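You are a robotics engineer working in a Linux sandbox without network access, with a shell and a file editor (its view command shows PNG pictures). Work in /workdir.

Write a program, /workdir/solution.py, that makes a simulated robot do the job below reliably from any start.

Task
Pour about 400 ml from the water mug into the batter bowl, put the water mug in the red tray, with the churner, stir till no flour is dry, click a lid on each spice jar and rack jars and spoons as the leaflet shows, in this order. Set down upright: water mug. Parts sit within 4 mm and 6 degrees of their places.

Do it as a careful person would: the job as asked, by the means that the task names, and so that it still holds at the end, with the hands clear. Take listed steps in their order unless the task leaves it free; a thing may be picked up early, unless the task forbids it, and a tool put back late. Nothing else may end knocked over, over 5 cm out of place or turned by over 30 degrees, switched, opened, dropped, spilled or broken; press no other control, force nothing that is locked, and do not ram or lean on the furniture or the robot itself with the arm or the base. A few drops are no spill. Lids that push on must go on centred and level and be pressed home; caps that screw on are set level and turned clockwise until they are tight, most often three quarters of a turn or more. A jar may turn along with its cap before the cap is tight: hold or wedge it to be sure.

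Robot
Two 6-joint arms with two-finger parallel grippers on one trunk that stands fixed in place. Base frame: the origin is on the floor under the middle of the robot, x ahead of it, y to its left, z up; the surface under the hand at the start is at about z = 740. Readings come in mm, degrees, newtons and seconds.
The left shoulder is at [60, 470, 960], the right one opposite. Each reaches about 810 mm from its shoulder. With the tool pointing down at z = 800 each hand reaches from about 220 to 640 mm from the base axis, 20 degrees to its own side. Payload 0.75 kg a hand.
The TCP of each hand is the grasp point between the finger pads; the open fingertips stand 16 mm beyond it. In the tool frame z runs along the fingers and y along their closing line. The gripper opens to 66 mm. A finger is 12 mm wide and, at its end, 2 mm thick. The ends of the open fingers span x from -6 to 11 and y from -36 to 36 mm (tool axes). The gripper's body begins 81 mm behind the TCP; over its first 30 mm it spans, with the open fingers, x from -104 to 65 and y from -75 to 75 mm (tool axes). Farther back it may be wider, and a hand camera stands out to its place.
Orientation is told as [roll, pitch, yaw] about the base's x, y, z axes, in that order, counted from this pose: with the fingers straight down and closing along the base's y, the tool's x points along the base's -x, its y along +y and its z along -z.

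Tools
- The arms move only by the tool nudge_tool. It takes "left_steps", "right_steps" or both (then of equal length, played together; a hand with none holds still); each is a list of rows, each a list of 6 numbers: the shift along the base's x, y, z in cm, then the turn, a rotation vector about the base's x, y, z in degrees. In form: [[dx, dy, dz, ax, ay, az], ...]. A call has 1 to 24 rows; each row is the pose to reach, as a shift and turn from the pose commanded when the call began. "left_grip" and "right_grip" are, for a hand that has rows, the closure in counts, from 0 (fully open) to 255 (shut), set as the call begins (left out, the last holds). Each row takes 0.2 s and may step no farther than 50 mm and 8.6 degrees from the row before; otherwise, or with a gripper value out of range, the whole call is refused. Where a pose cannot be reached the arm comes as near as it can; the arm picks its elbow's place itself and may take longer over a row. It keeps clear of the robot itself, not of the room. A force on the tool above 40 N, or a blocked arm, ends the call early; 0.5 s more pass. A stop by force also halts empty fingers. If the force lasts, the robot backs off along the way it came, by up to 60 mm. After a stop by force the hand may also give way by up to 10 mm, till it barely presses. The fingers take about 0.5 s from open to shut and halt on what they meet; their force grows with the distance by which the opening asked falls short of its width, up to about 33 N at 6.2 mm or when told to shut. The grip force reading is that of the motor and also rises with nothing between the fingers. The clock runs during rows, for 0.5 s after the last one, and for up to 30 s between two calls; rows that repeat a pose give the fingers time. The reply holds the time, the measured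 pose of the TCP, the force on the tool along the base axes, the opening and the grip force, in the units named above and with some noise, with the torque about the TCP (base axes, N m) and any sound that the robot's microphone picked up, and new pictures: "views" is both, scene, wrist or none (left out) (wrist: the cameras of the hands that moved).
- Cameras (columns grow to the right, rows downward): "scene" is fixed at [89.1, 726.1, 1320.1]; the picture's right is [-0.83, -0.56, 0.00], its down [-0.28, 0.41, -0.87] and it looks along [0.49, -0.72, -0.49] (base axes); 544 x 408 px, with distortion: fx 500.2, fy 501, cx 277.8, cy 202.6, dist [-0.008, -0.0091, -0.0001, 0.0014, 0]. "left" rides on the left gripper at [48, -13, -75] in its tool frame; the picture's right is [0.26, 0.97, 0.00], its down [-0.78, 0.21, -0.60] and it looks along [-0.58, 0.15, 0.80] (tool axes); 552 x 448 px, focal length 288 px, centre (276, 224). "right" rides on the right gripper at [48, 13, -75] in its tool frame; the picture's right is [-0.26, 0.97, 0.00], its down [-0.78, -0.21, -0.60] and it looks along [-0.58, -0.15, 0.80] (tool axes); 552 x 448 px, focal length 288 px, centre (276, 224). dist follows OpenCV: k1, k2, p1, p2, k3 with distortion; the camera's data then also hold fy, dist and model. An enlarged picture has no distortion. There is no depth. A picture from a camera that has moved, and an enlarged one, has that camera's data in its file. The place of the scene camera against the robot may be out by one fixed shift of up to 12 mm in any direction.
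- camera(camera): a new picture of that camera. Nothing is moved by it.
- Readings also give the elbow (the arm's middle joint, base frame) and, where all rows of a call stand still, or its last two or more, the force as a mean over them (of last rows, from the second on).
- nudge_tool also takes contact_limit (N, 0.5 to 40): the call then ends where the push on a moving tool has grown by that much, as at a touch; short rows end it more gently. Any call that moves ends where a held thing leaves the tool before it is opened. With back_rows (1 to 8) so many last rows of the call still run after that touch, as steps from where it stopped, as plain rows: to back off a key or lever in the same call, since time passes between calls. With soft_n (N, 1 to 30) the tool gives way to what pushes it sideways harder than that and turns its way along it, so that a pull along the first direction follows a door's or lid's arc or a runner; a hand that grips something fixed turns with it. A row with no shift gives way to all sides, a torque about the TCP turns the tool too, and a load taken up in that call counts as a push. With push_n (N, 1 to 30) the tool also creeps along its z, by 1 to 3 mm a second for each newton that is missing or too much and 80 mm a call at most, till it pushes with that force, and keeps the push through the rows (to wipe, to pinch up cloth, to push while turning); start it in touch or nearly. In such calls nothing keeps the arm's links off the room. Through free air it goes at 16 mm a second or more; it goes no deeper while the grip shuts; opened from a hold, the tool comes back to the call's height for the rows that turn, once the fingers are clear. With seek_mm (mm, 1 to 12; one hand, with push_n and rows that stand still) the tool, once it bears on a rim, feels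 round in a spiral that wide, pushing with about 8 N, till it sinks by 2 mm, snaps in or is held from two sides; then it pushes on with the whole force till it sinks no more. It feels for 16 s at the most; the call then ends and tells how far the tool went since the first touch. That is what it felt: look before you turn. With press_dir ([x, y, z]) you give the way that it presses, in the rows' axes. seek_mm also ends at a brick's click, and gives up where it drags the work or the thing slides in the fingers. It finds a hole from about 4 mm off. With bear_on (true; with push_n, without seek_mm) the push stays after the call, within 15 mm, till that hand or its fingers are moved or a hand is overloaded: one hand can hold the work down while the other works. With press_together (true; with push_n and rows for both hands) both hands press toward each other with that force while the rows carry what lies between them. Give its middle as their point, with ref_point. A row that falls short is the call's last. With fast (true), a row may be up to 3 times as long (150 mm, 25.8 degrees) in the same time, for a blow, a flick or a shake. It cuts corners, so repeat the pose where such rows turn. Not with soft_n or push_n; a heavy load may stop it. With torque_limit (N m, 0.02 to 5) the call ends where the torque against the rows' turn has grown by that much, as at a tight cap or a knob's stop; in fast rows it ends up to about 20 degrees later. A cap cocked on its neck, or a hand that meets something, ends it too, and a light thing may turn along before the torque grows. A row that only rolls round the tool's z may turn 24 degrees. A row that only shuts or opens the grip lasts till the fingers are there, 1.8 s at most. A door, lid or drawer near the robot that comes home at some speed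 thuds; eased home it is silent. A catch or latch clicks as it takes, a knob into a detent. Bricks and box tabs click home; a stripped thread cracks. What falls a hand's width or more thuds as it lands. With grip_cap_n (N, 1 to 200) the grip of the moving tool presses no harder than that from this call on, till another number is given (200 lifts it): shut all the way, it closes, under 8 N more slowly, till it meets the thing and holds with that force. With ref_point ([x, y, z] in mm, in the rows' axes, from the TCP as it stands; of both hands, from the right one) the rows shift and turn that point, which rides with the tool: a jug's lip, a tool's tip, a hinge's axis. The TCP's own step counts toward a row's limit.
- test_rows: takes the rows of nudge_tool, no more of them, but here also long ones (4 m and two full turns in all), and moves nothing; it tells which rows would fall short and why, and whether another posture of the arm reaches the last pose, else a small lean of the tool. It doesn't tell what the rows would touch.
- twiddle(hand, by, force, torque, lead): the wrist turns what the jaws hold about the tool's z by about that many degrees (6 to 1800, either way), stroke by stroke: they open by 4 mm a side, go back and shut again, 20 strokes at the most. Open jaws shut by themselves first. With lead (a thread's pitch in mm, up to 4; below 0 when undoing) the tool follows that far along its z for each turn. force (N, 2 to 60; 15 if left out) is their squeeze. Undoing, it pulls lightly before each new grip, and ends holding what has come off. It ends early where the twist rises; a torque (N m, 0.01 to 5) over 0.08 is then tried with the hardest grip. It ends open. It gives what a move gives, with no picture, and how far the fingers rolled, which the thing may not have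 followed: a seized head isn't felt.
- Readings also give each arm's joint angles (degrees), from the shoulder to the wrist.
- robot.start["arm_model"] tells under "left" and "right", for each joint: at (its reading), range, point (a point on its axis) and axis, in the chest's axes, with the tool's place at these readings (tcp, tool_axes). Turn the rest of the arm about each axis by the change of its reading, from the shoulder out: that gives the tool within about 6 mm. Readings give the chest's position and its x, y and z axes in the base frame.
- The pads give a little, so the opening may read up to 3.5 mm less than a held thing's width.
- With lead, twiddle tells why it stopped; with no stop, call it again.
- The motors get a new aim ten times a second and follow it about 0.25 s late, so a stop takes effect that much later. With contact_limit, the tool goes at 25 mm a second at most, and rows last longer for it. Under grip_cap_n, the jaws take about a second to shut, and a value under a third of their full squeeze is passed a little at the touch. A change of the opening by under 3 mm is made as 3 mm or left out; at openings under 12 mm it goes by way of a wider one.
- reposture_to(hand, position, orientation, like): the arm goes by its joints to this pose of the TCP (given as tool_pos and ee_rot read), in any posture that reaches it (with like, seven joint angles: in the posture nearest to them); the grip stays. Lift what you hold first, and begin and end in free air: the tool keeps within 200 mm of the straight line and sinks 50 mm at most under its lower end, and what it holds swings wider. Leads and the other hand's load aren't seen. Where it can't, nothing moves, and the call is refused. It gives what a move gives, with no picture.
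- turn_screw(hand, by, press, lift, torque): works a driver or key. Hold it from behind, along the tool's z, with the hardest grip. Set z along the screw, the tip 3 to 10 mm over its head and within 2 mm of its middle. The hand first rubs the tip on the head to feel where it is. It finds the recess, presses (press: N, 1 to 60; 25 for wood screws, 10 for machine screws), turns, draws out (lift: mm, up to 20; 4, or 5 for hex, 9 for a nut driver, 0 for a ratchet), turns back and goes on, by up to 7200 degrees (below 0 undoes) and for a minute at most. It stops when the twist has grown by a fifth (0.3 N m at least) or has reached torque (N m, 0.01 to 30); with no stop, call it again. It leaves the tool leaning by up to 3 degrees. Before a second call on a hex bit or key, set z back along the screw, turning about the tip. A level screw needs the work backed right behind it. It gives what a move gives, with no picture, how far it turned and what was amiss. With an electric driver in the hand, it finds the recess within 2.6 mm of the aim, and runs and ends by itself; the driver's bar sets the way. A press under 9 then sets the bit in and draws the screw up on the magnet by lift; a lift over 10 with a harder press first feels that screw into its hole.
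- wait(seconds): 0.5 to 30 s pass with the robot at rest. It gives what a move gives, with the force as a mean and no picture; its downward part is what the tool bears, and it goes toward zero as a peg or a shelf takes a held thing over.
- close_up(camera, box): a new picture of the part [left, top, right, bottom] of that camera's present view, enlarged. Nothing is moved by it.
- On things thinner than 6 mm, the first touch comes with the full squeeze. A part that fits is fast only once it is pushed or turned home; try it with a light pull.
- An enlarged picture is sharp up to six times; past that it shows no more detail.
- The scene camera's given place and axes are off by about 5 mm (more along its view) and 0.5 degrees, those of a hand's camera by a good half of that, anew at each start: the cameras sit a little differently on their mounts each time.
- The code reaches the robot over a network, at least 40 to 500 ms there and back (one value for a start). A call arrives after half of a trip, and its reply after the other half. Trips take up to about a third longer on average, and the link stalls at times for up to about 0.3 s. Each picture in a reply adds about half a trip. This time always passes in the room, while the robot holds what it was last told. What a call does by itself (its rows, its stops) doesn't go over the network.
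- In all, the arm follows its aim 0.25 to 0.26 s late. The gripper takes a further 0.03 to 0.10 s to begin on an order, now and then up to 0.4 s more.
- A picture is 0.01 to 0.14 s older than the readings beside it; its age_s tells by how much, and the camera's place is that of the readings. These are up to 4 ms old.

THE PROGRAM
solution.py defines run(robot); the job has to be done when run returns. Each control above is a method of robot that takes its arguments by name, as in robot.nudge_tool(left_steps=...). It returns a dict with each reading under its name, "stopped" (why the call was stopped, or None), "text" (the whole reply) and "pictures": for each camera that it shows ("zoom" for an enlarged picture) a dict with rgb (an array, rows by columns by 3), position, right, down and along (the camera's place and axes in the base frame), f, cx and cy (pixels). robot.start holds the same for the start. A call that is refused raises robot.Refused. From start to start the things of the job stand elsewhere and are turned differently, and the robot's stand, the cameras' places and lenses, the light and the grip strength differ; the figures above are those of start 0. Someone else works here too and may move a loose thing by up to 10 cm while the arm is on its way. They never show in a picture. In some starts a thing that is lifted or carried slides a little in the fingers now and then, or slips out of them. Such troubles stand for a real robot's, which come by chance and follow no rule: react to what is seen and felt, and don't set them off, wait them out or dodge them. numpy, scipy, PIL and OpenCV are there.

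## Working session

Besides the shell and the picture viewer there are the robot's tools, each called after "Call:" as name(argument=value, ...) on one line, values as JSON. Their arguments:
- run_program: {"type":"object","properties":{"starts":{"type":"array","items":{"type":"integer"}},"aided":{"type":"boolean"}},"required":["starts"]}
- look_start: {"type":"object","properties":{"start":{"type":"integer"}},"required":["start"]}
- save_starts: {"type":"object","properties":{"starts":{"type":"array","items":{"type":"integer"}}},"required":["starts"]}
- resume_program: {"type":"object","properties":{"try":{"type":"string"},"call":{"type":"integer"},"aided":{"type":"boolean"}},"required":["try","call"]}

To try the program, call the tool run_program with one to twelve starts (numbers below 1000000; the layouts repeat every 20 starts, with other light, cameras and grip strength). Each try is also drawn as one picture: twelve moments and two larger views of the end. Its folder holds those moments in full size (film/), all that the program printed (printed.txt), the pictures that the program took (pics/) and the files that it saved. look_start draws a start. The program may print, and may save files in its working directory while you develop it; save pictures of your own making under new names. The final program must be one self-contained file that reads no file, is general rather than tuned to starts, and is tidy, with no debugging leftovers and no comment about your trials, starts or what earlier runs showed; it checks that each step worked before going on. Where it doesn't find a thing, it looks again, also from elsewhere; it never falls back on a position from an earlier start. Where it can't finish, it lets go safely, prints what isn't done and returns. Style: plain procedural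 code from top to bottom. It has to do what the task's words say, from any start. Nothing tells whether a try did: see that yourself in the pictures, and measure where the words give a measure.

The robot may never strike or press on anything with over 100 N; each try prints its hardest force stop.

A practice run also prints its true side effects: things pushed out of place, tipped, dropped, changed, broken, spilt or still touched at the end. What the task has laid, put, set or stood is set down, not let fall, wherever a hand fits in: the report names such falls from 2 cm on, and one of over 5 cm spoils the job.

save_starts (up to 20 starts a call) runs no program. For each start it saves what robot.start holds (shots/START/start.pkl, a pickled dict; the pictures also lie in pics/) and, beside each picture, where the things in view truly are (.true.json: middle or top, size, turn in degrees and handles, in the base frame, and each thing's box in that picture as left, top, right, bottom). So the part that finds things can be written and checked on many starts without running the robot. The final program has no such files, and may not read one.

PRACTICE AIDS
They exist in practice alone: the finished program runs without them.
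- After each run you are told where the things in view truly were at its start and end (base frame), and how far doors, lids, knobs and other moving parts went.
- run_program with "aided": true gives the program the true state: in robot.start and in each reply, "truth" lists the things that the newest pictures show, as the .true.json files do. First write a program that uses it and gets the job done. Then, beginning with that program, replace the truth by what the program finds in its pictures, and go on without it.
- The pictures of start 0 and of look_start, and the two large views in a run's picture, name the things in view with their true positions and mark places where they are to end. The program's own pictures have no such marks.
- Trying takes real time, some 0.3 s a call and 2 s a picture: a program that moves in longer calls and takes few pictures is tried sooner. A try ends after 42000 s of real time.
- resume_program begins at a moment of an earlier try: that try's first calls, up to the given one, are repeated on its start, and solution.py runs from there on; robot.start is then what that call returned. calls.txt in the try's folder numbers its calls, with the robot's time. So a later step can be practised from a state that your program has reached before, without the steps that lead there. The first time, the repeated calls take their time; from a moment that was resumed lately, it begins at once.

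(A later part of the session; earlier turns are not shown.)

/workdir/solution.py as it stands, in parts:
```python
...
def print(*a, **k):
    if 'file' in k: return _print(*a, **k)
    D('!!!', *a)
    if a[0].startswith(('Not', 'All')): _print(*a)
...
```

Call:
run_program(starts=[240,242,244,245,247,248,251,252,254,256,257,259])

```text
start 240: the program ran to its end; ended at 820 s after 417 calls; force stops 0; side effects: none; picture: runs/035_start240/film.png
truly, at the start (base frame, mm): water mug middle [539.0, 286.0, 805.0], turned 109.0 degrees; batter bowl middle [640.0, 100.0, 780.0], turned -92.0 degrees; mug tray top [734.0, 281.0, 745.0], turned -86.0 degrees; churner middle [455.0, 146.0, 756.0], turned -1.0 degrees; teak spice rack middle [688.0, -176.0, 754.0], turned -92.0 degrees; turmeric jar middle [459.0, -82.0, 769.0], turned -33.0 degrees; chilli jar middle [315.0, -185.0, 769.0], turned -129.0 degrees; mustard jar middle [545.0, -297.0, 769.0], turned -46.0 degrees; salt jar middle [547.0, -162.0, 769.0], turned -137.0 degrees; cumin jar middle [461.0, -318.0, 769.0], turned 82.0 degrees; coriander jar middle [373.0, -276.0, 769.0], turned 89.0 degrees; tasting spoon middle [772.0, -435.0, 758.0], turned -78.0 degrees; tasting spoon middle [684.0, -482.0, 758.0], turned -104.0 degrees; steel jar lid middle [376.0, 252.0, 747.0], turned 15.0 degrees; steel jar lid middle [561.0, -58.0, 747.0], turned -102.0 degrees; steel jar lid middle [347.0, 90.0, 747.0], turned 167.0 degrees
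truly, at the end (base frame, mm): water mug middle [728.0, 298.0, 810.0], turned 128.0 degrees; batter bowl middle [640.0, 100.0, 780.0], turned -91.0 degrees; mug tray top [734.0, 281.0, 745.0], turned -86.0 degrees; churner middle [457.0, 145.0, 756.0], turned -2.0 degrees; teak spice rack middle [655.0, -191.0, 754.0], turned -83.0 degrees; turmeric jar middle [681.0, -68.0, 783.0], turned 21.0 degrees; chilli jar middle [688.0, -131.0, 783.0], turned -141.0 degrees; mustard jar middle [696.0, -196.0, 783.0], turned 38.0 degrees; salt jar middle [613.0, -77.0, 783.0], turned -134.0 degrees; cumin jar middle [621.0, -140.0, 783.0], turned 107.0 degrees; coriander jar middle [629.0, -204.0, 783.0], turned 106.0 degrees; tasting spoon middle [665.0, -267.0, 772.0], turned -174.0 degrees; tasting spoon middle [669.0, -319.0, 772.0], turned -173.0 degrees; steel jar lid middle [621.0, -140.0, 808.0], turned -33.0 degrees; steel jar lid middle [681.0, -68.0, 808.0], turned -51.0 degrees; steel jar lid middle [688.0, -131.0, 808.0], turned 102.0 degrees
All done.

start 242: the program ran to its end; ended at 822 s after 403 calls; force stops 8, the hardest at 40 N; side effects: spilled 27 ml or g; something was spilt; picture: runs/035_start242/film.png
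truly, at the start (base frame, mm): water mug middle [475.0, 293.0, 805.0], turned -175.0 degrees; batter bowl middle [630.0, 55.0, 780.0], turned -90.0 degrees; mug tray top [641.0, 250.0, 745.0], turned -66.0 degrees; churner middle [455.0, 106.0, 756.0], turned -2.0 degrees; teak spice rack middle [703.0, -225.0, 754.0], turned -88.0 degrees; turmeric jar middle [391.0, -20.0, 769.0], turned -102.0 degrees; chilli jar middle [367.0, 143.0, 769.0], turned -148.0 degrees; mustard jar middle [311.0, -187.0, 769.0], turned 9.0 degrees; salt jar middle [564.0, -271.0, 769.0], turned 11.0 degrees; cumin jar middle [738.0, -559.0, 769.0], turned 167.0 degrees; coriander jar middle [519.0, 190.0, 769.0], turned -74.0 degrees; tasting spoon middle [385.0, -357.0, 758.0], turned -171.0 degrees; tasting spoon middle [599.0, -542.0, 758.0], turned -91.0 degrees; steel jar lid middle [544.0, -81.0, 747.0], turned 103.0 degrees; steel jar lid middle [567.0, -168.0, 747.0], turned 97.0 degrees; steel jar lid middle [551.0, -387.0, 747.0], turned -78.0 degrees
truly, at the end (base frame, mm): water mug middle [458.0, 386.0, 816.0], turned -157.0 degrees; batter bowl middle [473.0, 390.0, 780.0], turned -105.0 degrees; mug tray top [569.0, 493.0, 745.0], turned -95.0 degrees; churner middle [453.0, 99.0, 756.0], turned -1.0 degrees; teak spice rack middle [675.0, -235.0, 754.0], turned -81.0 degrees; turmeric jar middle [695.0, -111.0, 783.0], turned 170.0 degrees; chilli jar middle [706.0, -174.0, 783.0], turned -179.0 degrees; mustard jar middle [716.0, -237.0, 783.0], turned 6.0 degrees; salt jar middle [628.0, -121.0, 783.0], turned 21.0 degrees; cumin jar middle [638.0, -186.0, 783.0], turned -143.0 degrees; coriander jar middle [648.0, -248.0, 783.0], turned -166.0 degrees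; tasting spoon middle [686.0, -308.0, 772.0], turned -172.0 degrees; tasting spoon middle [696.0, -358.0, 772.0], turned -169.0 degrees; steel jar lid middle [695.0, -111.0, 808.0], turned 21.0 degrees; steel jar lid middle [706.0, -174.0, 808.0], turned 108.0 degrees; steel jar lid middle [628.0, -121.0, 808.0], turned -56.0 degrees
Not done: pour the water; stir the batter.

start 244: the program ran to its end; ended at 740 s after 364 calls; force stops 0; side effects: spilled 14 ml or g; something was spilt; picture: runs/035_start244/film.png
truly, at the start (base frame, mm): water mug middle [464.0, 339.0, 805.0], turned -172.0 degrees; batter bowl middle [553.0, 109.0, 780.0], turned -87.0 degrees; mug tray top [667.0, 327.0, 745.0], turned -80.0 degrees; churner middle [405.0, 146.0, 756.0], turned -1.0 degrees; teak spice rack middle [637.0, -170.0, 754.0], turned -94.0 degrees; turmeric jar middle [486.0, -286.0, 769.0], turned -118.0 degrees; chilli jar middle [405.0, -283.0, 769.0], turned -146.0 degrees; mustard jar middle [435.0, -365.0, 769.0], turned -110.0 degrees; salt jar middle [499.0, -155.0, 769.0], turned -151.0 degrees; cumin jar middle [364.0, -516.0, 769.0], turned -37.0 degrees; coriander jar middle [418.0, -106.0, 769.0], turned 131.0 degrees; tasting spoon middle [651.0, -429.0, 758.0], turned -92.0 degrees; tasting spoon middle [573.0, -435.0, 758.0], turned -84.0 degrees; steel jar lid middle [413.0, -9.0, 747.0], turned -88.0 degrees; steel jar lid middle [240.0, -202.0, 747.0], turned -165.0 degrees; steel jar lid middle [302.0, 68.0, 747.0], turned 28.0 degrees
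truly, at the end (base frame, mm): water mug middle [649.0, 330.0, 810.0], turned 162.0 degrees; batter bowl middle [553.0, 109.0, 780.0], turned -86.0 degrees; mug tray top [668.0, 327.0, 745.0], turned -80.0 degrees; churner middle [402.0, 146.0, 756.0], turned 0.0 degrees; teak spice rack middle [623.0, -176.0, 754.0], turned -95.0 degrees; turmeric jar middle [672.0, -61.0, 783.0], turned -108.0 degrees; chilli jar middle [667.0, -124.0, 783.0], turned -145.0 degrees; mustard jar middle [663.0, -188.0, 783.0], turned -91.0 degrees; cumin jar middle [600.0, -118.0, 783.0], turned 30.0 degrees; coriander jar middle [595.0, -182.0, 783.0], turned 118.0 degrees; tasting spoon middle [613.0, -302.0, 772.0], turned 175.0 degrees; tasting spoon middle [618.0, -250.0, 772.0], turned 176.0 degrees; steel jar lid middle [595.0, -182.0, 808.0], turned -110.0 degrees; steel jar lid middle [672.0, -61.0, 808.0], turned -157.0 degrees; steel jar lid middle [600.0, -118.0, 808.0], turned 20.0 degrees; steel jar lid middle [605.0, -55.0, 808.0], turned 57.0 degrees
All done.

start 245: the program ran to its end; ended at 776 s after 383 calls; force stops 0; side effects: none; picture: runs/035_start245/film.png
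truly, at the start (base frame, mm): water mug middle [495.0, 242.0, 805.0], turned 120.0 degrees; batter bowl middle [606.0, 53.0, 780.0], turned -94.0 degrees; mug tray top [710.0, 269.0, 745.0], turned -73.0 degrees; churner middle [365.0, 122.0, 756.0], turned 10.0 degrees; teak spice rack middle [643.0, -245.0, 754.0], turned -95.0 degrees; turmeric jar middle [600.0, -589.0, 769.0], turned -16.0 degrees; chilli jar middle [284.0, -298.0, 769.0], turned -68.0 degrees; mustard jar middle [603.0, -459.0, 769.0], turned -147.0 degrees; salt jar middle [512.0, -202.0, 769.0], turned 125.0 degrees; cumin jar middle [418.0, -146.0, 769.0], turned 14.0 degrees; coriander jar middle [500.0, -359.0, 769.0], turned 64.0 degrees; tasting spoon middle [691.0, -562.0, 758.0], turned -100.0 degrees; tasting spoon middle [501.0, -629.0, 758.0], turned -134.0 degrees; steel jar lid middle [299.0, -66.0, 747.0], turned -103.0 degrees; steel jar lid middle [382.0, -309.0, 747.0], turned -5.0 degrees; steel jar lid middle [436.0, -219.0, 747.0], turned -102.0 degrees
truly, at the end (base frame, mm): water mug middle [695.0, 284.0, 810.0], turned 145.0 degrees; batter bowl middle [606.0, 53.0, 780.0], turned -94.0 degrees; mug tray top [710.0, 269.0, 745.0], turned -73.0 degrees; churner middle [363.0, 122.0, 756.0], turned 11.0 degrees; teak spice rack middle [643.0, -245.0, 754.0], turned -95.0 degrees; turmeric jar middle [693.0, -129.0, 783.0], turned 23.0 degrees; chilli jar middle [687.0, -193.0, 783.0], turned -68.0 degrees; mustard jar middle [683.0, -257.0, 783.0], turned -121.0 degrees; salt jar middle [625.0, -124.0, 783.0], turned 126.0 degrees; cumin jar middle [621.0, -187.0, 783.0], turned 5.0 degrees; coriander jar middle [615.0, -251.0, 783.0], turned 87.0 degrees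; tasting spoon middle [632.0, -370.0, 772.0], turned 175.0 degrees; tasting spoon middle [637.0, -317.0, 772.0], turned 177.0 degrees; steel jar lid middle [687.0, -193.0, 808.0], turned -125.0 degrees; steel jar lid middle [625.0, -124.0, 808.0], turned 0.0 degrees; steel jar lid middle [621.0, -187.0, 808.0], turned -131.0 degrees
All done.

start 247: the program ran to its end; ended at 914 s after 378 calls; force stops 0; side effects: none; picture: runs/035_start247/film.png
truly, at the start (base frame, mm): water mug middle [501.0, 367.0, 805.0], turned -84.0 degrees; batter bowl middle [604.0, 107.0, 780.0], turned -98.0 degrees; mug tray top [691.0, 313.0, 745.0], turned -87.0 degrees; churner middle [383.0, 139.0, 756.0], turned 4.0 degrees; teak spice rack middle [620.0, -179.0, 754.0], turned -90.0 degrees; turmeric jar middle [484.0, -315.0, 769.0], turned 178.0 degrees; chilli jar middle [445.0, -83.0, 769.0], turned -78.0 degrees; mustard jar middle [518.0, -385.0, 769.0], turned 163.0 degrees; salt jar middle [612.0, -394.0, 769.0], turned -70.0 degrees; cumin jar middle [279.0, -38.0, 769.0], turned 77.0 degrees; coriander jar middle [312.0, 42.0, 769.0], turned -66.0 degrees; tasting spoon middle [651.0, -507.0, 758.0], turned -16.0 degrees; tasting spoon middle [481.0, -516.0, 758.0], turned -145.0 degrees; steel jar lid middle [306.0, -124.0, 747.0], turned -106.0 degrees; steel jar lid middle [481.0, -177.0, 747.0], turned -127.0 degrees; steel jar lid middle [302.0, -212.0, 747.0], turned 1.0 degrees
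truly, at the end (base frame, mm): water mug middle [700.0, 296.0, 810.0], turned -78.0 degrees; batter bowl middle [604.0, 107.0, 780.0], turned -98.0 degrees; mug tray top [691.0, 313.0, 745.0], turned -87.0 degrees; churner middle [385.0, 138.0, 756.0], turned 3.0 degrees; teak spice rack middle [620.0, -179.0, 754.0], turned -90.0 degrees; turmeric jar middle [659.0, -60.0, 783.0], turned -167.0 degrees; chilli jar middle [660.0, -124.0, 783.0], turned -77.0 degrees; mustard jar middle [661.0, -188.0, 783.0], turned -172.0 degrees; salt jar middle [592.0, -60.0, 783.0], turned -40.0 degrees; cumin jar middle [593.0, -123.0, 783.0], turned 55.0 degrees; coriander jar middle [592.0, -188.0, 783.0], turned -85.0 degrees; tasting spoon middle [620.0, -306.0, 772.0], turned -179.0 degrees; tasting spoon middle [619.0, -252.0, 772.0], turned -179.0 degrees; steel jar lid middle [592.0, -188.0, 808.0], turned -119.0 degrees; steel jar lid middle [660.0, -124.0, 808.0], turned -122.0 degrees; steel jar lid middle [593.0, -123.0, 808.0], turned -5.0 degrees
All done.

start 248: the program ran to its end; ended at 718 s after 327 calls; force stops 0; side effects: none; picture: runs/035_start248/film.png
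truly, at the start (base frame, mm): water mug middle [506.0, 306.0, 805.0], turned -77.0 degrees; batter bowl middle [578.0, 101.0, 780.0], turned -93.0 degrees; mug tray top [721.0, 303.0, 745.0], turned -82.0 degrees; churner middle [401.0, 161.0, 756.0], turned 2.0 degrees; teak spice rack middle [642.0, -174.0, 754.0], turned -91.0 degrees; turmeric jar middle [454.0, -194.0, 769.0], turned -19.0 degrees; chilli jar middle [340.0, 178.0, 769.0], turned -170.0 degrees; mustard jar middle [764.0, -499.0, 769.0], turned 57.0 degrees; salt jar middle [314.0, 67.0, 769.0], turned -67.0 degrees; cumin jar middle [334.0, -221.0, 769.0], turned 47.0 degrees; coriander jar middle [420.0, -115.0, 769.0], turned -136.0 degrees; tasting spoon middle [593.0, -433.0, 758.0], turned 147.0 degrees; tasting spoon middle [489.0, -489.0, 758.0], turned 95.0 degrees; steel jar lid middle [512.0, -111.0, 747.0], turned -56.0 degrees; steel jar lid middle [332.0, -63.0, 747.0], turned -64.0 degrees; steel jar lid middle [249.0, -77.0, 747.0], turned 59.0 degrees
truly, at the end (base frame, mm): water mug middle [725.0, 278.0, 810.0], turned -84.0 degrees; batter bowl middle [578.0, 101.0, 780.0], turned -93.0 degrees; churner middle [405.0, 160.0, 756.0], turned 5.0 degrees; teak spice rack middle [633.0, -179.0, 754.0], turned -91.0 degrees; turmeric jar middle [675.0, -61.0, 783.0], turned -28.0 degrees; chilli jar middle [675.0, -125.0, 783.0], turned 152.0 degrees; mustard jar middle [673.0, -189.0, 783.0], turned 101.0 degrees; salt jar middle [608.0, -59.0, 783.0], turned -95.0 degrees; cumin jar middle [607.0, -123.0, 783.0], turned 44.0 degrees; coriander jar middle [605.0, -187.0, 783.0], turned -139.0 degrees; tasting spoon middle [630.0, -306.0, 772.0], turned 180.0 degrees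; tasting spoon middle [631.0, -255.0, 772.0], turned 179.0 degrees; steel jar lid middle [605.0, -187.0, 808.0], turned -52.0 degrees; steel jar lid middle [608.0, -59.0, 808.0], turned -84.0 degrees; steel jar lid middle [675.0, -125.0, 808.0], turned 76.0 degrees; steel jar lid middle [675.0, -61.0, 808.0], turned -14.0 degrees
All done.

start 251: the program ran to its end; ended at 773 s after 379 calls; force stops 0; side effects: none; picture: runs/035_start251/film.png
truly, at the start (base frame, mm): water mug middle [495.0, 392.0, 805.0], turned 120.0 degrees; batter bowl middle [614.0, 203.0, 780.0], turned -87.0 degrees; mug tray top [639.0, 380.0, 745.0], turned -88.0 degrees; churner middle [397.0, 266.0, 756.0], turned -3.0 degrees; teak spice rack middle [630.0, -90.0, 754.0], turned -90.0 degrees; turmeric jar middle [473.0, -75.0, 769.0], turned -62.0 degrees; chilli jar middle [474.0, 115.0, 769.0], turned 167.0 degrees; mustard jar middle [655.0, -290.0, 769.0], turned -102.0 degrees; salt jar middle [354.0, -73.0, 769.0], turned 115.0 degrees; cumin jar middle [512.0, -447.0, 769.0], turned 155.0 degrees; coriander jar middle [386.0, 72.0, 769.0], turned 81.0 degrees; tasting spoon middle [725.0, -436.0, 758.0], turned -13.0 degrees; tasting spoon middle [585.0, -331.0, 758.0], turned -87.0 degrees; steel jar lid middle [323.0, 285.0, 747.0], turned -25.0 degrees; steel jar lid middle [438.0, -2.0, 747.0], turned -108.0 degrees; steel jar lid middle [337.0, -158.0, 747.0], turned 128.0 degrees
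truly, at the end (base frame, mm): water mug middle [630.0, 398.0, 810.0], turned 121.0 degrees; batter bowl middle [614.0, 203.0, 780.0], turned -87.0 degrees; mug tray top [639.0, 380.0, 745.0], turned -88.0 degrees; churner middle [397.0, 266.0, 756.0], turned -1.0 degrees; teak spice rack middle [606.0, -150.0, 754.0], turned -89.0 degrees; turmeric jar middle [644.0, -30.0, 783.0], turned -70.0 degrees; chilli jar middle [646.0, -94.0, 783.0], turned 128.0 degrees; mustard jar middle [647.0, -159.0, 783.0], turned -85.0 degrees; salt jar middle [576.0, -31.0, 783.0], turned 101.0 degrees; cumin jar middle [578.0, -96.0, 783.0], turned -163.0 degrees; coriander jar middle [578.0, -160.0, 783.0], turned 60.0 degrees; tasting spoon middle [607.0, -280.0, 772.0], turned -178.0 degrees; tasting spoon middle [606.0, -226.0, 772.0], turned -179.0 degrees; steel jar lid middle [576.0, -31.0, 808.0], turned -39.0 degrees; steel jar lid middle [646.0, -94.0, 808.0], turned -151.0 degrees; steel jar lid middle [578.0, -160.0, 808.0], turned 118.0 degrees
All done.

start 252: the program ran to its end; ended at 904 s after 463 calls; force stops 0; side effects: none; picture: runs/035_start252/film.png
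truly, at the start (base frame, mm): water mug middle [479.0, 354.0, 805.0], turned -89.0 degrees; batter bowl middle [576.0, 152.0, 780.0], turned -98.0 degrees; mug tray top [619.0, 378.0, 745.0], turned -93.0 degrees; churner middle [405.0, 196.0, 756.0], turned -1.0 degrees; teak spice rack middle [649.0, -130.0, 754.0], turned -91.0 degrees; turmeric jar middle [374.0, -440.0, 769.0], turned 155.0 degrees; chilli jar middle [308.0, -55.0, 769.0], turned -71.0 degrees; mustard jar middle [481.0, -250.0, 769.0], turned -165.0 degrees; salt jar middle [307.0, 114.0, 769.0], turned -127.0 degrees; cumin jar middle [405.0, 35.0, 769.0], turned -95.0 degrees; coriander jar middle [498.0, -84.0, 769.0], turned -107.0 degrees; tasting spoon middle [684.0, -397.0, 758.0], turned 54.0 degrees; tasting spoon middle [576.0, -367.0, 758.0], turned 100.0 degrees; steel jar lid middle [327.0, 227.0, 747.0], turned -178.0 degrees; steel jar lid middle [408.0, -136.0, 747.0], turned -70.0 degrees; steel jar lid middle [401.0, -222.0, 747.0], turned 156.0 degrees
truly, at the end (base frame, mm): water mug middle [621.0, 359.0, 810.0], turned -82.0 degrees; batter bowl middle [576.0, 152.0, 780.0], turned -97.0 degrees; mug tray top [619.0, 378.0, 745.0], turned -93.0 degrees; churner middle [409.0, 195.0, 756.0], turned 1.0 degrees; teak spice rack middle [620.0, -146.0, 754.0], turned -83.0 degrees; salt jar middle [577.0, -30.0, 783.0], turned -140.0 degrees; cumin jar middle [586.0, -94.0, 783.0], turned -108.0 degrees; coriander jar middle [593.0, -158.0, 783.0], turned -109.0 degrees; tasting spoon middle [636.0, -272.0, 772.0], turned -172.0 degrees; tasting spoon middle [628.0, -219.0, 772.0], turned -170.0 degrees; steel jar lid middle [645.0, -22.0, 808.0], turned 151.0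 degrees; steel jar lid middle [586.0, -94.0, 808.0], turned -71.0 degrees; steel jar lid middle [593.0, -158.0, 808.0], turned 162.0 degrees; steel jar lid middle [577.0, -30.0, 808.0], turned 122.0 degrees; steel jar lid middle [661.0, -149.0, 808.0], turned 43.0 degrees; steel jar lid middle [653.0, -86.0, 808.0], turned -53.0 degrees
All done.

start 254: the program ran to its end; ended at 655 s after 305 calls; force stops 0; side effects: none; picture: runs/035_start254/film.png
truly, at the start (base frame, mm): water mug middle [495.0, 292.0, 805.0], turned 120.0 degrees; batter bowl middle [641.0, 82.0, 780.0], turned -89.0 degrees; mug tray top [715.0, 315.0, 745.0], turned -82.0 degrees; churner middle [386.0, 156.0, 756.0], turned 0.0 degrees; teak spice rack middle [625.0, -192.0, 754.0], turned -89.0 degrees; turmeric jar middle [431.0, -213.0, 769.0], turned 51.0 degrees; chilli jar middle [468.0, 97.0, 769.0], turned 66.0 degrees; mustard jar middle [479.0, -330.0, 769.0], turned 9.0 degrees; salt jar middle [231.0, -175.0, 769.0], turned 119.0 degrees; cumin jar middle [486.0, -495.0, 769.0], turned 8.0 degrees; coriander jar middle [489.0, -19.0, 769.0], turned -174.0 degrees; tasting spoon middle [708.0, -482.0, 758.0], turned 111.0 degrees; tasting spoon middle [590.0, -447.0, 758.0], turned -88.0 degrees; steel jar lid middle [452.0, -112.0, 747.0], turned 9.0 degrees; steel jar lid middle [302.0, -93.0, 747.0], turned 132.0 degrees; steel jar lid middle [414.0, -37.0, 747.0], turned -30.0 degrees
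truly, at the end (base frame, mm): water mug middle [706.0, 327.0, 810.0], turned 119.0 degrees; batter bowl middle [641.0, 82.0, 780.0], turned -88.0 degrees; churner middle [385.0, 156.0, 756.0], turned 2.0 degrees; teak spice rack middle [625.0, -192.0, 754.0], turned -89.0 degrees; turmeric jar middle [664.0, -72.0, 783.0], turned 50.0 degrees; chilli jar middle [665.0, -136.0, 783.0], turned 56.0 degrees; mustard jar middle [666.0, -200.0, 783.0], turned 23.0 degrees; salt jar middle [596.0, -73.0, 783.0], turned 32.0 degrees; cumin jar middle [597.0, -137.0, 783.0], turned 51.0 degrees; coriander jar middle [598.0, -201.0, 783.0], turned -173.0 degrees; tasting spoon middle [627.0, -319.0, 772.0], turned 180.0 degrees; tasting spoon middle [625.0, -267.0, 772.0], turned -180.0 degrees; steel jar lid middle [665.0, -136.0, 808.0], turned 2.0 degrees; steel jar lid middle [598.0, -201.0, 808.0], turned 121.0 degrees; steel jar lid middle [664.0, -72.0, 808.0], turned -47.0 degrees; steel jar lid middle [597.0, -137.0, 808.0], turned -125.0 degrees
All done.

start 256: the program ran to its end; ended at 754 s after 308 calls; force stops 0; side effects: none; picture: runs/035_start256/film.png
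truly, at the start (base frame, mm): water mug middle [492.0, 319.0, 805.0], turned 8.0 degrees; batter bowl middle [569.0, 17.0, 780.0], turned -89.0 degrees; mug tray top [719.0, 194.0, 745.0], turned -84.0 degrees; churner middle [372.0, 91.0, 756.0], turned 11.0 degrees; teak spice rack middle [638.0, -289.0, 754.0], turned -97.0 degrees; turmeric jar middle [243.0, -157.0, 769.0], turned 6.0 degrees; chilli jar middle [494.0, -131.0, 769.0], turned -106.0 degrees; mustard jar middle [503.0, -365.0, 769.0], turned 97.0 degrees; salt jar middle [481.0, -202.0, 769.0], turned -16.0 degrees; cumin jar middle [307.0, -498.0, 769.0], turned 83.0 degrees; coriander jar middle [370.0, -257.0, 769.0], turned 43.0 degrees; tasting spoon middle [653.0, -544.0, 758.0], turned -101.0 degrees; tasting spoon middle [546.0, -571.0, 758.0], turned -55.0 degrees; steel jar lid middle [462.0, -298.0, 747.0], turned 180.0 degrees; steel jar lid middle [498.0, -445.0, 747.0], turned -53.0 degrees; steel jar lid middle [315.0, -123.0, 747.0], turned -12.0 degrees
truly, at the end (base frame, mm): water mug middle [710.0, 203.0, 810.0], turned 122.0 degrees; batter bowl middle [569.0, 17.0, 780.0], turned -88.0 degrees; churner middle [374.0, 91.0, 756.0], turned 10.0 degrees; teak spice rack middle [638.0, -289.0, 754.0], turned -97.0 degrees; turmeric jar middle [692.0, -176.0, 783.0], turned -76.0 degrees; chilli jar middle [685.0, -240.0, 783.0], turned -107.0 degrees; mustard jar middle [677.0, -303.0, 783.0], turned 116.0 degrees; salt jar middle [625.0, -168.0, 783.0], turned -20.0 degrees; cumin jar middle [617.0, -231.0, 783.0], turned 128.0 degrees; coriander jar middle [609.0, -294.0, 783.0], turned 40.0 degrees; tasting spoon middle [620.0, -418.0, 772.0], turned 173.0 degrees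; tasting spoon middle [629.0, -364.0, 772.0], turned 174.0 degrees; steel jar lid middle [625.0, -168.0, 808.0], turned -144.0 degrees; steel jar lid middle [677.0, -303.0, 808.0], turned -55.0 degrees; steel jar lid middle [692.0, -176.0, 808.0], turned -56.0 degrees; steel jar lid middle [609.0, -294.0, 808.0], turned -122.0 degrees
All done.

start 257: the program ran to its end; ended at 739 s after 380 calls; force stops 0; side effects: none; picture: runs/035_start257/film.png
truly, at the start (base frame, mm): water mug middle [442.0, 376.0, 805.0], turned -138.0 degrees; batter bowl middle [582.0, 102.0, 780.0], turned -92.0 degrees; mug tray top [675.0, 296.0, 745.0], turned -75.0 degrees; churner middle [440.0, 143.0, 756.0], turned -1.0 degrees; teak spice rack middle [615.0, -174.0, 754.0], turned -92.0 degrees; turmeric jar middle [450.0, -532.0, 769.0], turned 0.0 degrees; chilli jar middle [346.0, 101.0, 769.0], turned -161.0 degrees; mustard jar middle [426.0, -453.0, 769.0], turned 153.0 degrees; salt jar middle [408.0, -115.0, 769.0], turned 93.0 degrees; cumin jar middle [745.0, -353.0, 769.0], turned 118.0 degrees; coriander jar middle [490.0, -49.0, 769.0], turned 71.0 degrees; tasting spoon middle [720.0, -440.0, 758.0], turned -4.0 degrees; tasting spoon middle [334.0, -155.0, 758.0], turned 86.0 degrees; steel jar lid middle [525.0, 257.0, 747.0], turned -87.0 degrees; steel jar lid middle [242.0, -176.0, 747.0], turned -78.0 degrees; steel jar lid middle [469.0, -227.0, 747.0], turned -65.0 degrees
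truly, at the end (base frame, mm): water mug middle [658.0, 285.0, 810.0], turned -159.0 degrees; batter bowl middle [582.0, 102.0, 780.0], turned -91.0 degrees; churner middle [442.0, 143.0, 756.0], turned 0.0 degrees; teak spice rack middle [615.0, -174.0, 754.0], turned -92.0 degrees; turmeric jar middle [659.0, -56.0, 783.0], turned 37.0 degrees; chilli jar middle [657.0, -120.0, 783.0], turned 143.0 degrees; mustard jar middle [654.0, -185.0, 783.0], turned -179.0 degrees; salt jar middle [591.0, -54.0, 783.0], turned 83.0 degrees; cumin jar middle [589.0, -118.0, 783.0], turned 167.0 degrees; coriander jar middle [587.0, -182.0, 783.0], turned 73.0 degrees; tasting spoon middle [610.0, -302.0, 772.0], turned 178.0 degrees; tasting spoon middle [612.0, -247.0, 772.0], turned 178.0 degrees; steel jar lid middle [657.0, -120.0, 808.0], turned -161.0 degrees; steel jar lid middle [587.0, -182.0, 808.0], turned -58.0 degrees; steel jar lid middle [591.0, -54.0, 808.0], turned -64.0 degrees; steel jar lid middle [654.0, -185.0, 808.0], turned -2.0 degrees
All done.

start 259: the program ran to its end; ended at 822 s after 401 calls; force stops 0; side effects: none; picture: runs/035_start259/film.png
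truly, at the start (base frame, mm): water mug middle [545.0, 292.0, 805.0], turned 120.0 degrees; batter bowl middle [585.0, 101.0, 780.0], turned -4.0 degrees; mug tray top [742.0, 318.0, 745.0], turned -61.0 degrees; churner middle [427.0, 183.0, 756.0], turned -2.0 degrees; teak spice rack middle [694.0, -182.0, 754.0], turned -84.0 degrees; turmeric jar middle [335.0, -322.0, 769.0], turned 71.0 degrees; chilli jar middle [327.0, -139.0, 769.0], turned -7.0 degrees; mustard jar middle [351.0, -502.0, 769.0], turned 96.0 degrees; salt jar middle [568.0, -203.0, 769.0], turned -87.0 degrees; cumin jar middle [550.0, -324.0, 769.0], turned -163.0 degrees; coriander jar middle [356.0, 180.0, 769.0], turned 80.0 degrees; tasting spoon middle [511.0, -536.0, 758.0], turned -85.0 degrees; tasting spoon middle [621.0, -473.0, 758.0], turned -85.0 degrees; steel jar lid middle [313.0, -15.0, 747.0], turned 164.0 degrees; steel jar lid middle [473.0, -100.0, 747.0], turned -75.0 degrees; steel jar lid middle [397.0, -146.0, 747.0], turned -94.0 degrees
truly, at the end (base frame, mm): water mug middle [731.0, 331.0, 810.0], turned 149.0 degrees; batter bowl middle [585.0, 101.0, 780.0], turned -4.0 degrees; churner middle [426.0, 184.0, 756.0], turned -2.0 degrees; teak spice rack middle [660.0, -198.0, 754.0], turned -76.0 degrees; turmeric jar middle [670.0, -72.0, 783.0], turned 68.0 degrees; chilli jar middle [686.0, -135.0, 783.0], turned -20.0 degrees; mustard jar middle [351.0, -502.0, 769.0], turned 96.0 degrees; salt jar middle [603.0, -89.0, 783.0], turned -80.0 degrees; cumin jar middle [620.0, -151.0, 783.0], turned -133.0 degrees; coriander jar middle [635.0, -213.0, 783.0], turned 74.0 degrees; tasting spoon middle [679.0, -271.0, 772.0], turned -166.0 degrees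; tasting spoon middle [619.0, -572.0, 754.0], turned -50.0 degrees; steel jar lid middle [670.0, -72.0, 808.0], turned 129.0 degrees; steel jar lid middle [635.0, -213.0, 808.0], turned -61.0 degrees; steel jar lid middle [686.0, -135.0, 808.0], turned -87.0 degrees; steel jar lid middle [620.0, -151.0, 808.0], turned 71.0 degrees
Not done: close the mustard jar; rack the mustard jar; rack spoon 1.
```

```bash
cd /workdir; cp solution.py /tmp/run035.py; cat parts/[a-z]_*.py > solution.py; python -c "import solution; print('tidy build in place')"; mkdir -p old13; cp parts/*.py old13/; python tools/stats.py 035 | cut -c1-220; for d in runs/035_*; do echo "== $d"; grep -h 'WATER\|lumps\|!!!' $d/dbg.txt | cut -c1-170 | awk '{k=$0; sub(/^\[[0-9]*\]/,"",k); if (k!=p) print; p=k}' | head -24; grep '=====' $d/dbg.txt | tail -1; done
```

```text
tidy build in place
240 | +S +S +S +S +S +S | + + --+ + -------+ + | t0 434  stir 86 back 14 close 90 rack 144 spoon 47 away 2 = 385 tr 0 [417] !!! All done.
242 | +S +bS +S +S +S +bS | + + -+ + + + | t0 401  stir 101 back 7 close 108 rack 120 spoon 79 away 3 = 419 tr 15 t done: pour the water; stir the batter.
244 | +bS +bS +bS +bS +S +S | + + + -+ + + | t0 309  stir 87 back 13 close 118 rack 115 spoon 92 away 3 = 430 tr 3 [364] !!! All done.
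245 | +S +S +S +S +bS +S | + --+ + + + + | t0 276  stir 91 back 15 close 110 rack 131 spoon 148 away 3 = 500 tr 4 [383] !!! All done.
247 | +bS +bS +bS +S +S +S | + + + -+ + -+ | t0 406  stir 103 back 18 close 148 rack 141 spoon 92 away 3 = 507 tr 1 [378] !!! All done.
248 | +S +S +S +S +S -+S | -+ -+ + + + + | t0 317  stir 94 back 16 close 103 rack 130 spoon 53 away 3 = 400 tr 0 [327] !!! All done.
251 | +S +S +S +S +S +S | + + ---+ + + + | t0 403  stir 83 back 15 close 94 rack 123 spoon 50 away 3 = 369 tr 1 [379] !!! All done.
252 | +bS +S +S +bS +S +S | + + ---+ + + + | t0 342  stir 113 back 16 close 119 rack 141 spoon 167 away 3 = 561 tr 4 [463] !!! All done.
254 | +S +bS +S +S +S +bS | + + + + + + | t0 283  stir 86 back 15 close 103 rack 112 spoon 50 away 2 = 371 tr 0 [305] !!! All done.
256 | +S +S +S +S +S +S | + -+ + + + + | t0 323  stir 121 back 17 close 102 rack 125 spoon 62 away 3 = 431 tr 0 [308] !!! All done.
257 | +bS +bS +bS +S +bS +bS | + + + + + + | t0 340  stir 83 back 14 close 130 rack 114 spoon 52 away 2 = 397 tr 1 [380] !!! All done.
259 | +S +S +S +S +S  | + --+  + + + | t0 293  stir 77 back 13 close 130 rack 118 spoon 188 away 0 = 528 tr 21 jar; rack the mustard jar; rack spoon 1.
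== runs/035_start240
[29] WATER 450.1
[71] WATER 63.7
[213]   lumps [array([  9., -62.]), array([-25.,  -9.]), array([ 54., -28.]), array([61.,  6.]), array([65., 16.])] even False sim 481.3 wall 58.2
[219]   lumps [array([  2., -30.])] even False sim 499.5 wall 81.0
[225]   lumps [] even True sim 520.5 wall 116.7
[417] !!! All done.
[416] ===== take the hands away sim 817.5 cpu 75.1 wall 129.1
== runs/035_start242
[29] WATER 448.9
[53] !!! While trying to pour the water: the left arm was stopped: stopped in row 3 (left hand): the force on the tool passed its limit at 40 N (the readings are from aft
[58] !!! While trying to pour the water: the left arm was stopped: stopped in row 6 (left hand): the force on the tool passed its limit at 40 N (the readings are from aft
[63] !!! While trying to pour the water: the left arm was stopped: stopped in row 7 (left hand): the force on the tool passed its limit at 40 N (the readings are from aft
[68] !!! While trying to pour the water: the left arm was stopped: stopped in row 6 (left hand): the force on the tool passed its limit at 40 N (the readings are from aft
[78] !!! While trying to bring lid 1 near: the left arm was stopped: stopped in row 6 (left hand): the force on the tool passed its limit at 40 N (the readings are from a
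[141] !!! While trying to bring the coriander jar near: the coriander is not where it was.
[192] !!! While trying to stir the batter: the bowl is not where it was.
[219] !!! While trying to stir the batter: the bowl has not been found.
[389] !!! While trying to rack spoon 2: spoon 2 is off the middle of its slot.
[403] !!! Not done: pour the water; stir the batter.
[402] ===== take the hands away sim 818.2 cpu 71.7 wall 294.5
== runs/035_start244
[29] WATER 446.6
[41] !!! While trying to pour the water: the left arm was stopped: stopped in row 8 (left hand): the held thing left the tool; the commanded pose is now the measured one.
[49] WATER 435.1
[84] WATER 21.1
[144]   lumps [array([-2.,  6.]), array([-29., -49.]), array([-18., -26.]), array([ 50., -29.]), array([-48., -13.])] even False sim 353.1 wall 58.2
[150]   lumps [array([-52., -37.]), array([-62.,   5.])] even False sim 371.5 wall 82.6
[158]   lumps [] even True sim 396.7 wall 130.6
[322] !!! While trying to rack spoon 2: spoon 2 is off the middle of its slot.
[349] !!! While trying to rack spoon 1: spoon 1 is off the middle of its slot.
[364] !!! All done.
[363] ===== take the hands away sim 736.7 cpu 67.4 wall 141.2
== runs/035_start245
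[29] WATER 448.9
[63] WATER 64.7
[126]   lumps [array([ 10., -53.]), array([-33., -52.]), array([ 49., -29.]), array([ 2., 23.]), array([-56.,  -4.])] even False sim 320.5 wall 57.0
[132]   lumps [array([-13., -62.]), array([-51., -33.]), array([-29., -19.])] even False sim 339.6 wall 81.2
[139]   lumps [] even True sim 367.5 wall 130.8
[312] !!! While trying to rack spoon 1: the right arm was stopped: stopped in row 5 (right hand): the held thing left the tool; the commanded pose is now the measured one
[315] !!! While trying to rack spoon 1: the spoon 1 has slipped.
[348] !!! While trying to rack spoon 1: spoon 1 is off the middle of its slot.
[383] !!! All done.
[382] ===== take the hands away sim 773.3 cpu 62.0 wall 142.5
== runs/035_start247
[31] WATER 448.9
[66] WATER 89.4
[102] WATER 67.9
[167]   lumps [array([ 12., -59.]), array([-13., -58.]), array([35., 17.]), array([-51., -39.]), array([-22.,  -1.])] even False sim 460.5 wall 71.7
[173]   lumps [array([-22., -28.]), array([-55.,  33.])] even False sim 481.2 wall 104.7
[181]   lumps [] even True sim 509.7 wall 151.8
[361] !!! While trying to rack spoon 1: spoon 1 is off the middle of its slot.
[378] !!! All done.
[377] ===== take the hands away sim 910.5 cpu 61.2 wall 159.9
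== runs/035_start248
[29] WATER 448.9
[62] WATER 59.4
[146]   lumps [array([ 23., -61.]), array([-13., -61.]), array([-13., -49.]), array([-44., -45.]), array([ 46., -39.])] even False sim 361.8 wall 57.3
[152]   lumps [array([-44., -46.]), array([-61.,   9.]), array([36., 47.])] even False sim 381.4 wall 81.5
[160]   lumps [] even True sim 411.1 wall 133.5
[327] !!! All done.
[326] ===== take the hands away sim 714.6 cpu 59.0 wall 142.4
== runs/035_start251
[29] WATER 436.3
[67] WATER 12.7
[136] !!! While trying to draw the rack near: the rack is not where it was.
[199]   lumps [array([ 29., -53.]), array([-46., -44.]), array([-58., -27.]), array([-21.,   5.]), array([62., -2.])] even False sim 449.3 wall 59.2
[205]   lumps [] even False sim 468.0 wall 83.5
[211]   lumps [] even True sim 486.8 wall 116.7
[379] !!! All done.
[378] ===== take the hands away sim 769.7 cpu 66.2 wall 128.1
== runs/035_start252
[29] WATER 450.1
[64] WATER 71.2
[162]   lumps [array([-26.,  -1.]), array([ 28., -54.]), array([ 31., -25.]), array([47.,  9.]), array([24., 40.])] even False sim 389.4 wall 56.1
[168]   lumps [array([-64., -10.]), array([-64.,  -2.]), array([-63.,  12.])] even False sim 408.5 wall 79.8
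[176]   lumps [] even False sim 437.0 wall 131.6
[182]   lumps [] even True sim 456.0 wall 149.0
[363] !!! While trying to rack spoon 2: spoon 2 is off the middle of its slot.
[420] !!! While trying to rack spoon 1: spoon 1 is off the middle of its slot.
[463] !!! All done.
[462] ===== take the hands away sim 900.5 cpu 64.6 wall 158.5
== runs/035_start254
[29] WATER 445.5
[62] WATER 48.7
[134]   lumps [array([-13., -58.]), array([  9., -34.]), array([-22.,  12.]), array([56.,  9.])] even False sim 329.3 wall 57.2
[140]   lumps [array([-66., -14.])] even False sim 348.3 wall 82.1
[146]   lumps [] even True sim 370.0 wall 120.7
[305] !!! All done.
[304] ===== take the hands away sim 651.9 cpu 60.8 wall 131.6
== runs/035_start256
[29] WATER 443.2
[63] WATER 51.9
[132]   lumps [array([ 27., -53.]), array([-23.,  15.]), array([ 58., -11.]), array([-47.,  20.]), array([30., 35.])] even False sim 372.3 wall 59.8
[138]   lumps [array([-56., -31.]), array([-60.,  24.]), array([33., 49.])] even False sim 392.4 wall 85.5
[146]   lumps [] even False sim 422.9 wall 143.1
[153]   lumps [] even True sim 444.1 wall 160.9
[308] !!! All done.
[307] ===== take the hands away sim 751.1 cpu 59.5 wall 166.4
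== runs/035_start257
[31] WATER 443.2
[67] WATER 31.7
[138] !!! While trying to bring the chilli jar near: the chilli is not where it was.
[170]   lumps [array([-6., 12.]), array([ 20., -58.]), array([-31., -41.]), array([ 45., -37.]), array([63., -2.])] even False sim 380.7 wall 54.5
[176]   lumps [array([-61.,   8.]), array([29., 55.])] even False sim 398.8 wall 77.7
[184]   lumps [] even True sim 424.2 wall 117.6
[380] !!! All done.
[379] ===== take the hands away sim 735.7 cpu 66.3 wall 130.0
== runs/035_start259
[29] WATER 438.6
[65] WATER 25.4
[101] !!! While trying to bring lid 6 near: the lid 6 is not where it was.
[150]   lumps [array([ -9., -59.]), array([ 40., -38.]), array([-49., -46.]), array([-4., 12.]), array([-6., 60.])] even False sim 332.1 wall 52.2
[156]   lumps [array([-62.,   6.])] even False sim 350.3 wall 75.5
[162]   lumps [] even True sim 371.3 wall 102.4
[220] !!! While trying to close the mustard jar: the lid 6 is not where it was.
[284] !!! While trying to rack the mustard jar: the mustard jar is not closed.
[352] !!! While trying to rack spoon 1: the spoon 1 is not where it was.
[400] !!! While trying to rack spoon 1: the spoon 1 has not been found.
[401] !!! Not done: close the mustard jar; rack the mustard jar; rack spoon 1.
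[401] ===== take the hands away sim 822.2 cpu 80.7 wall 118.6
```

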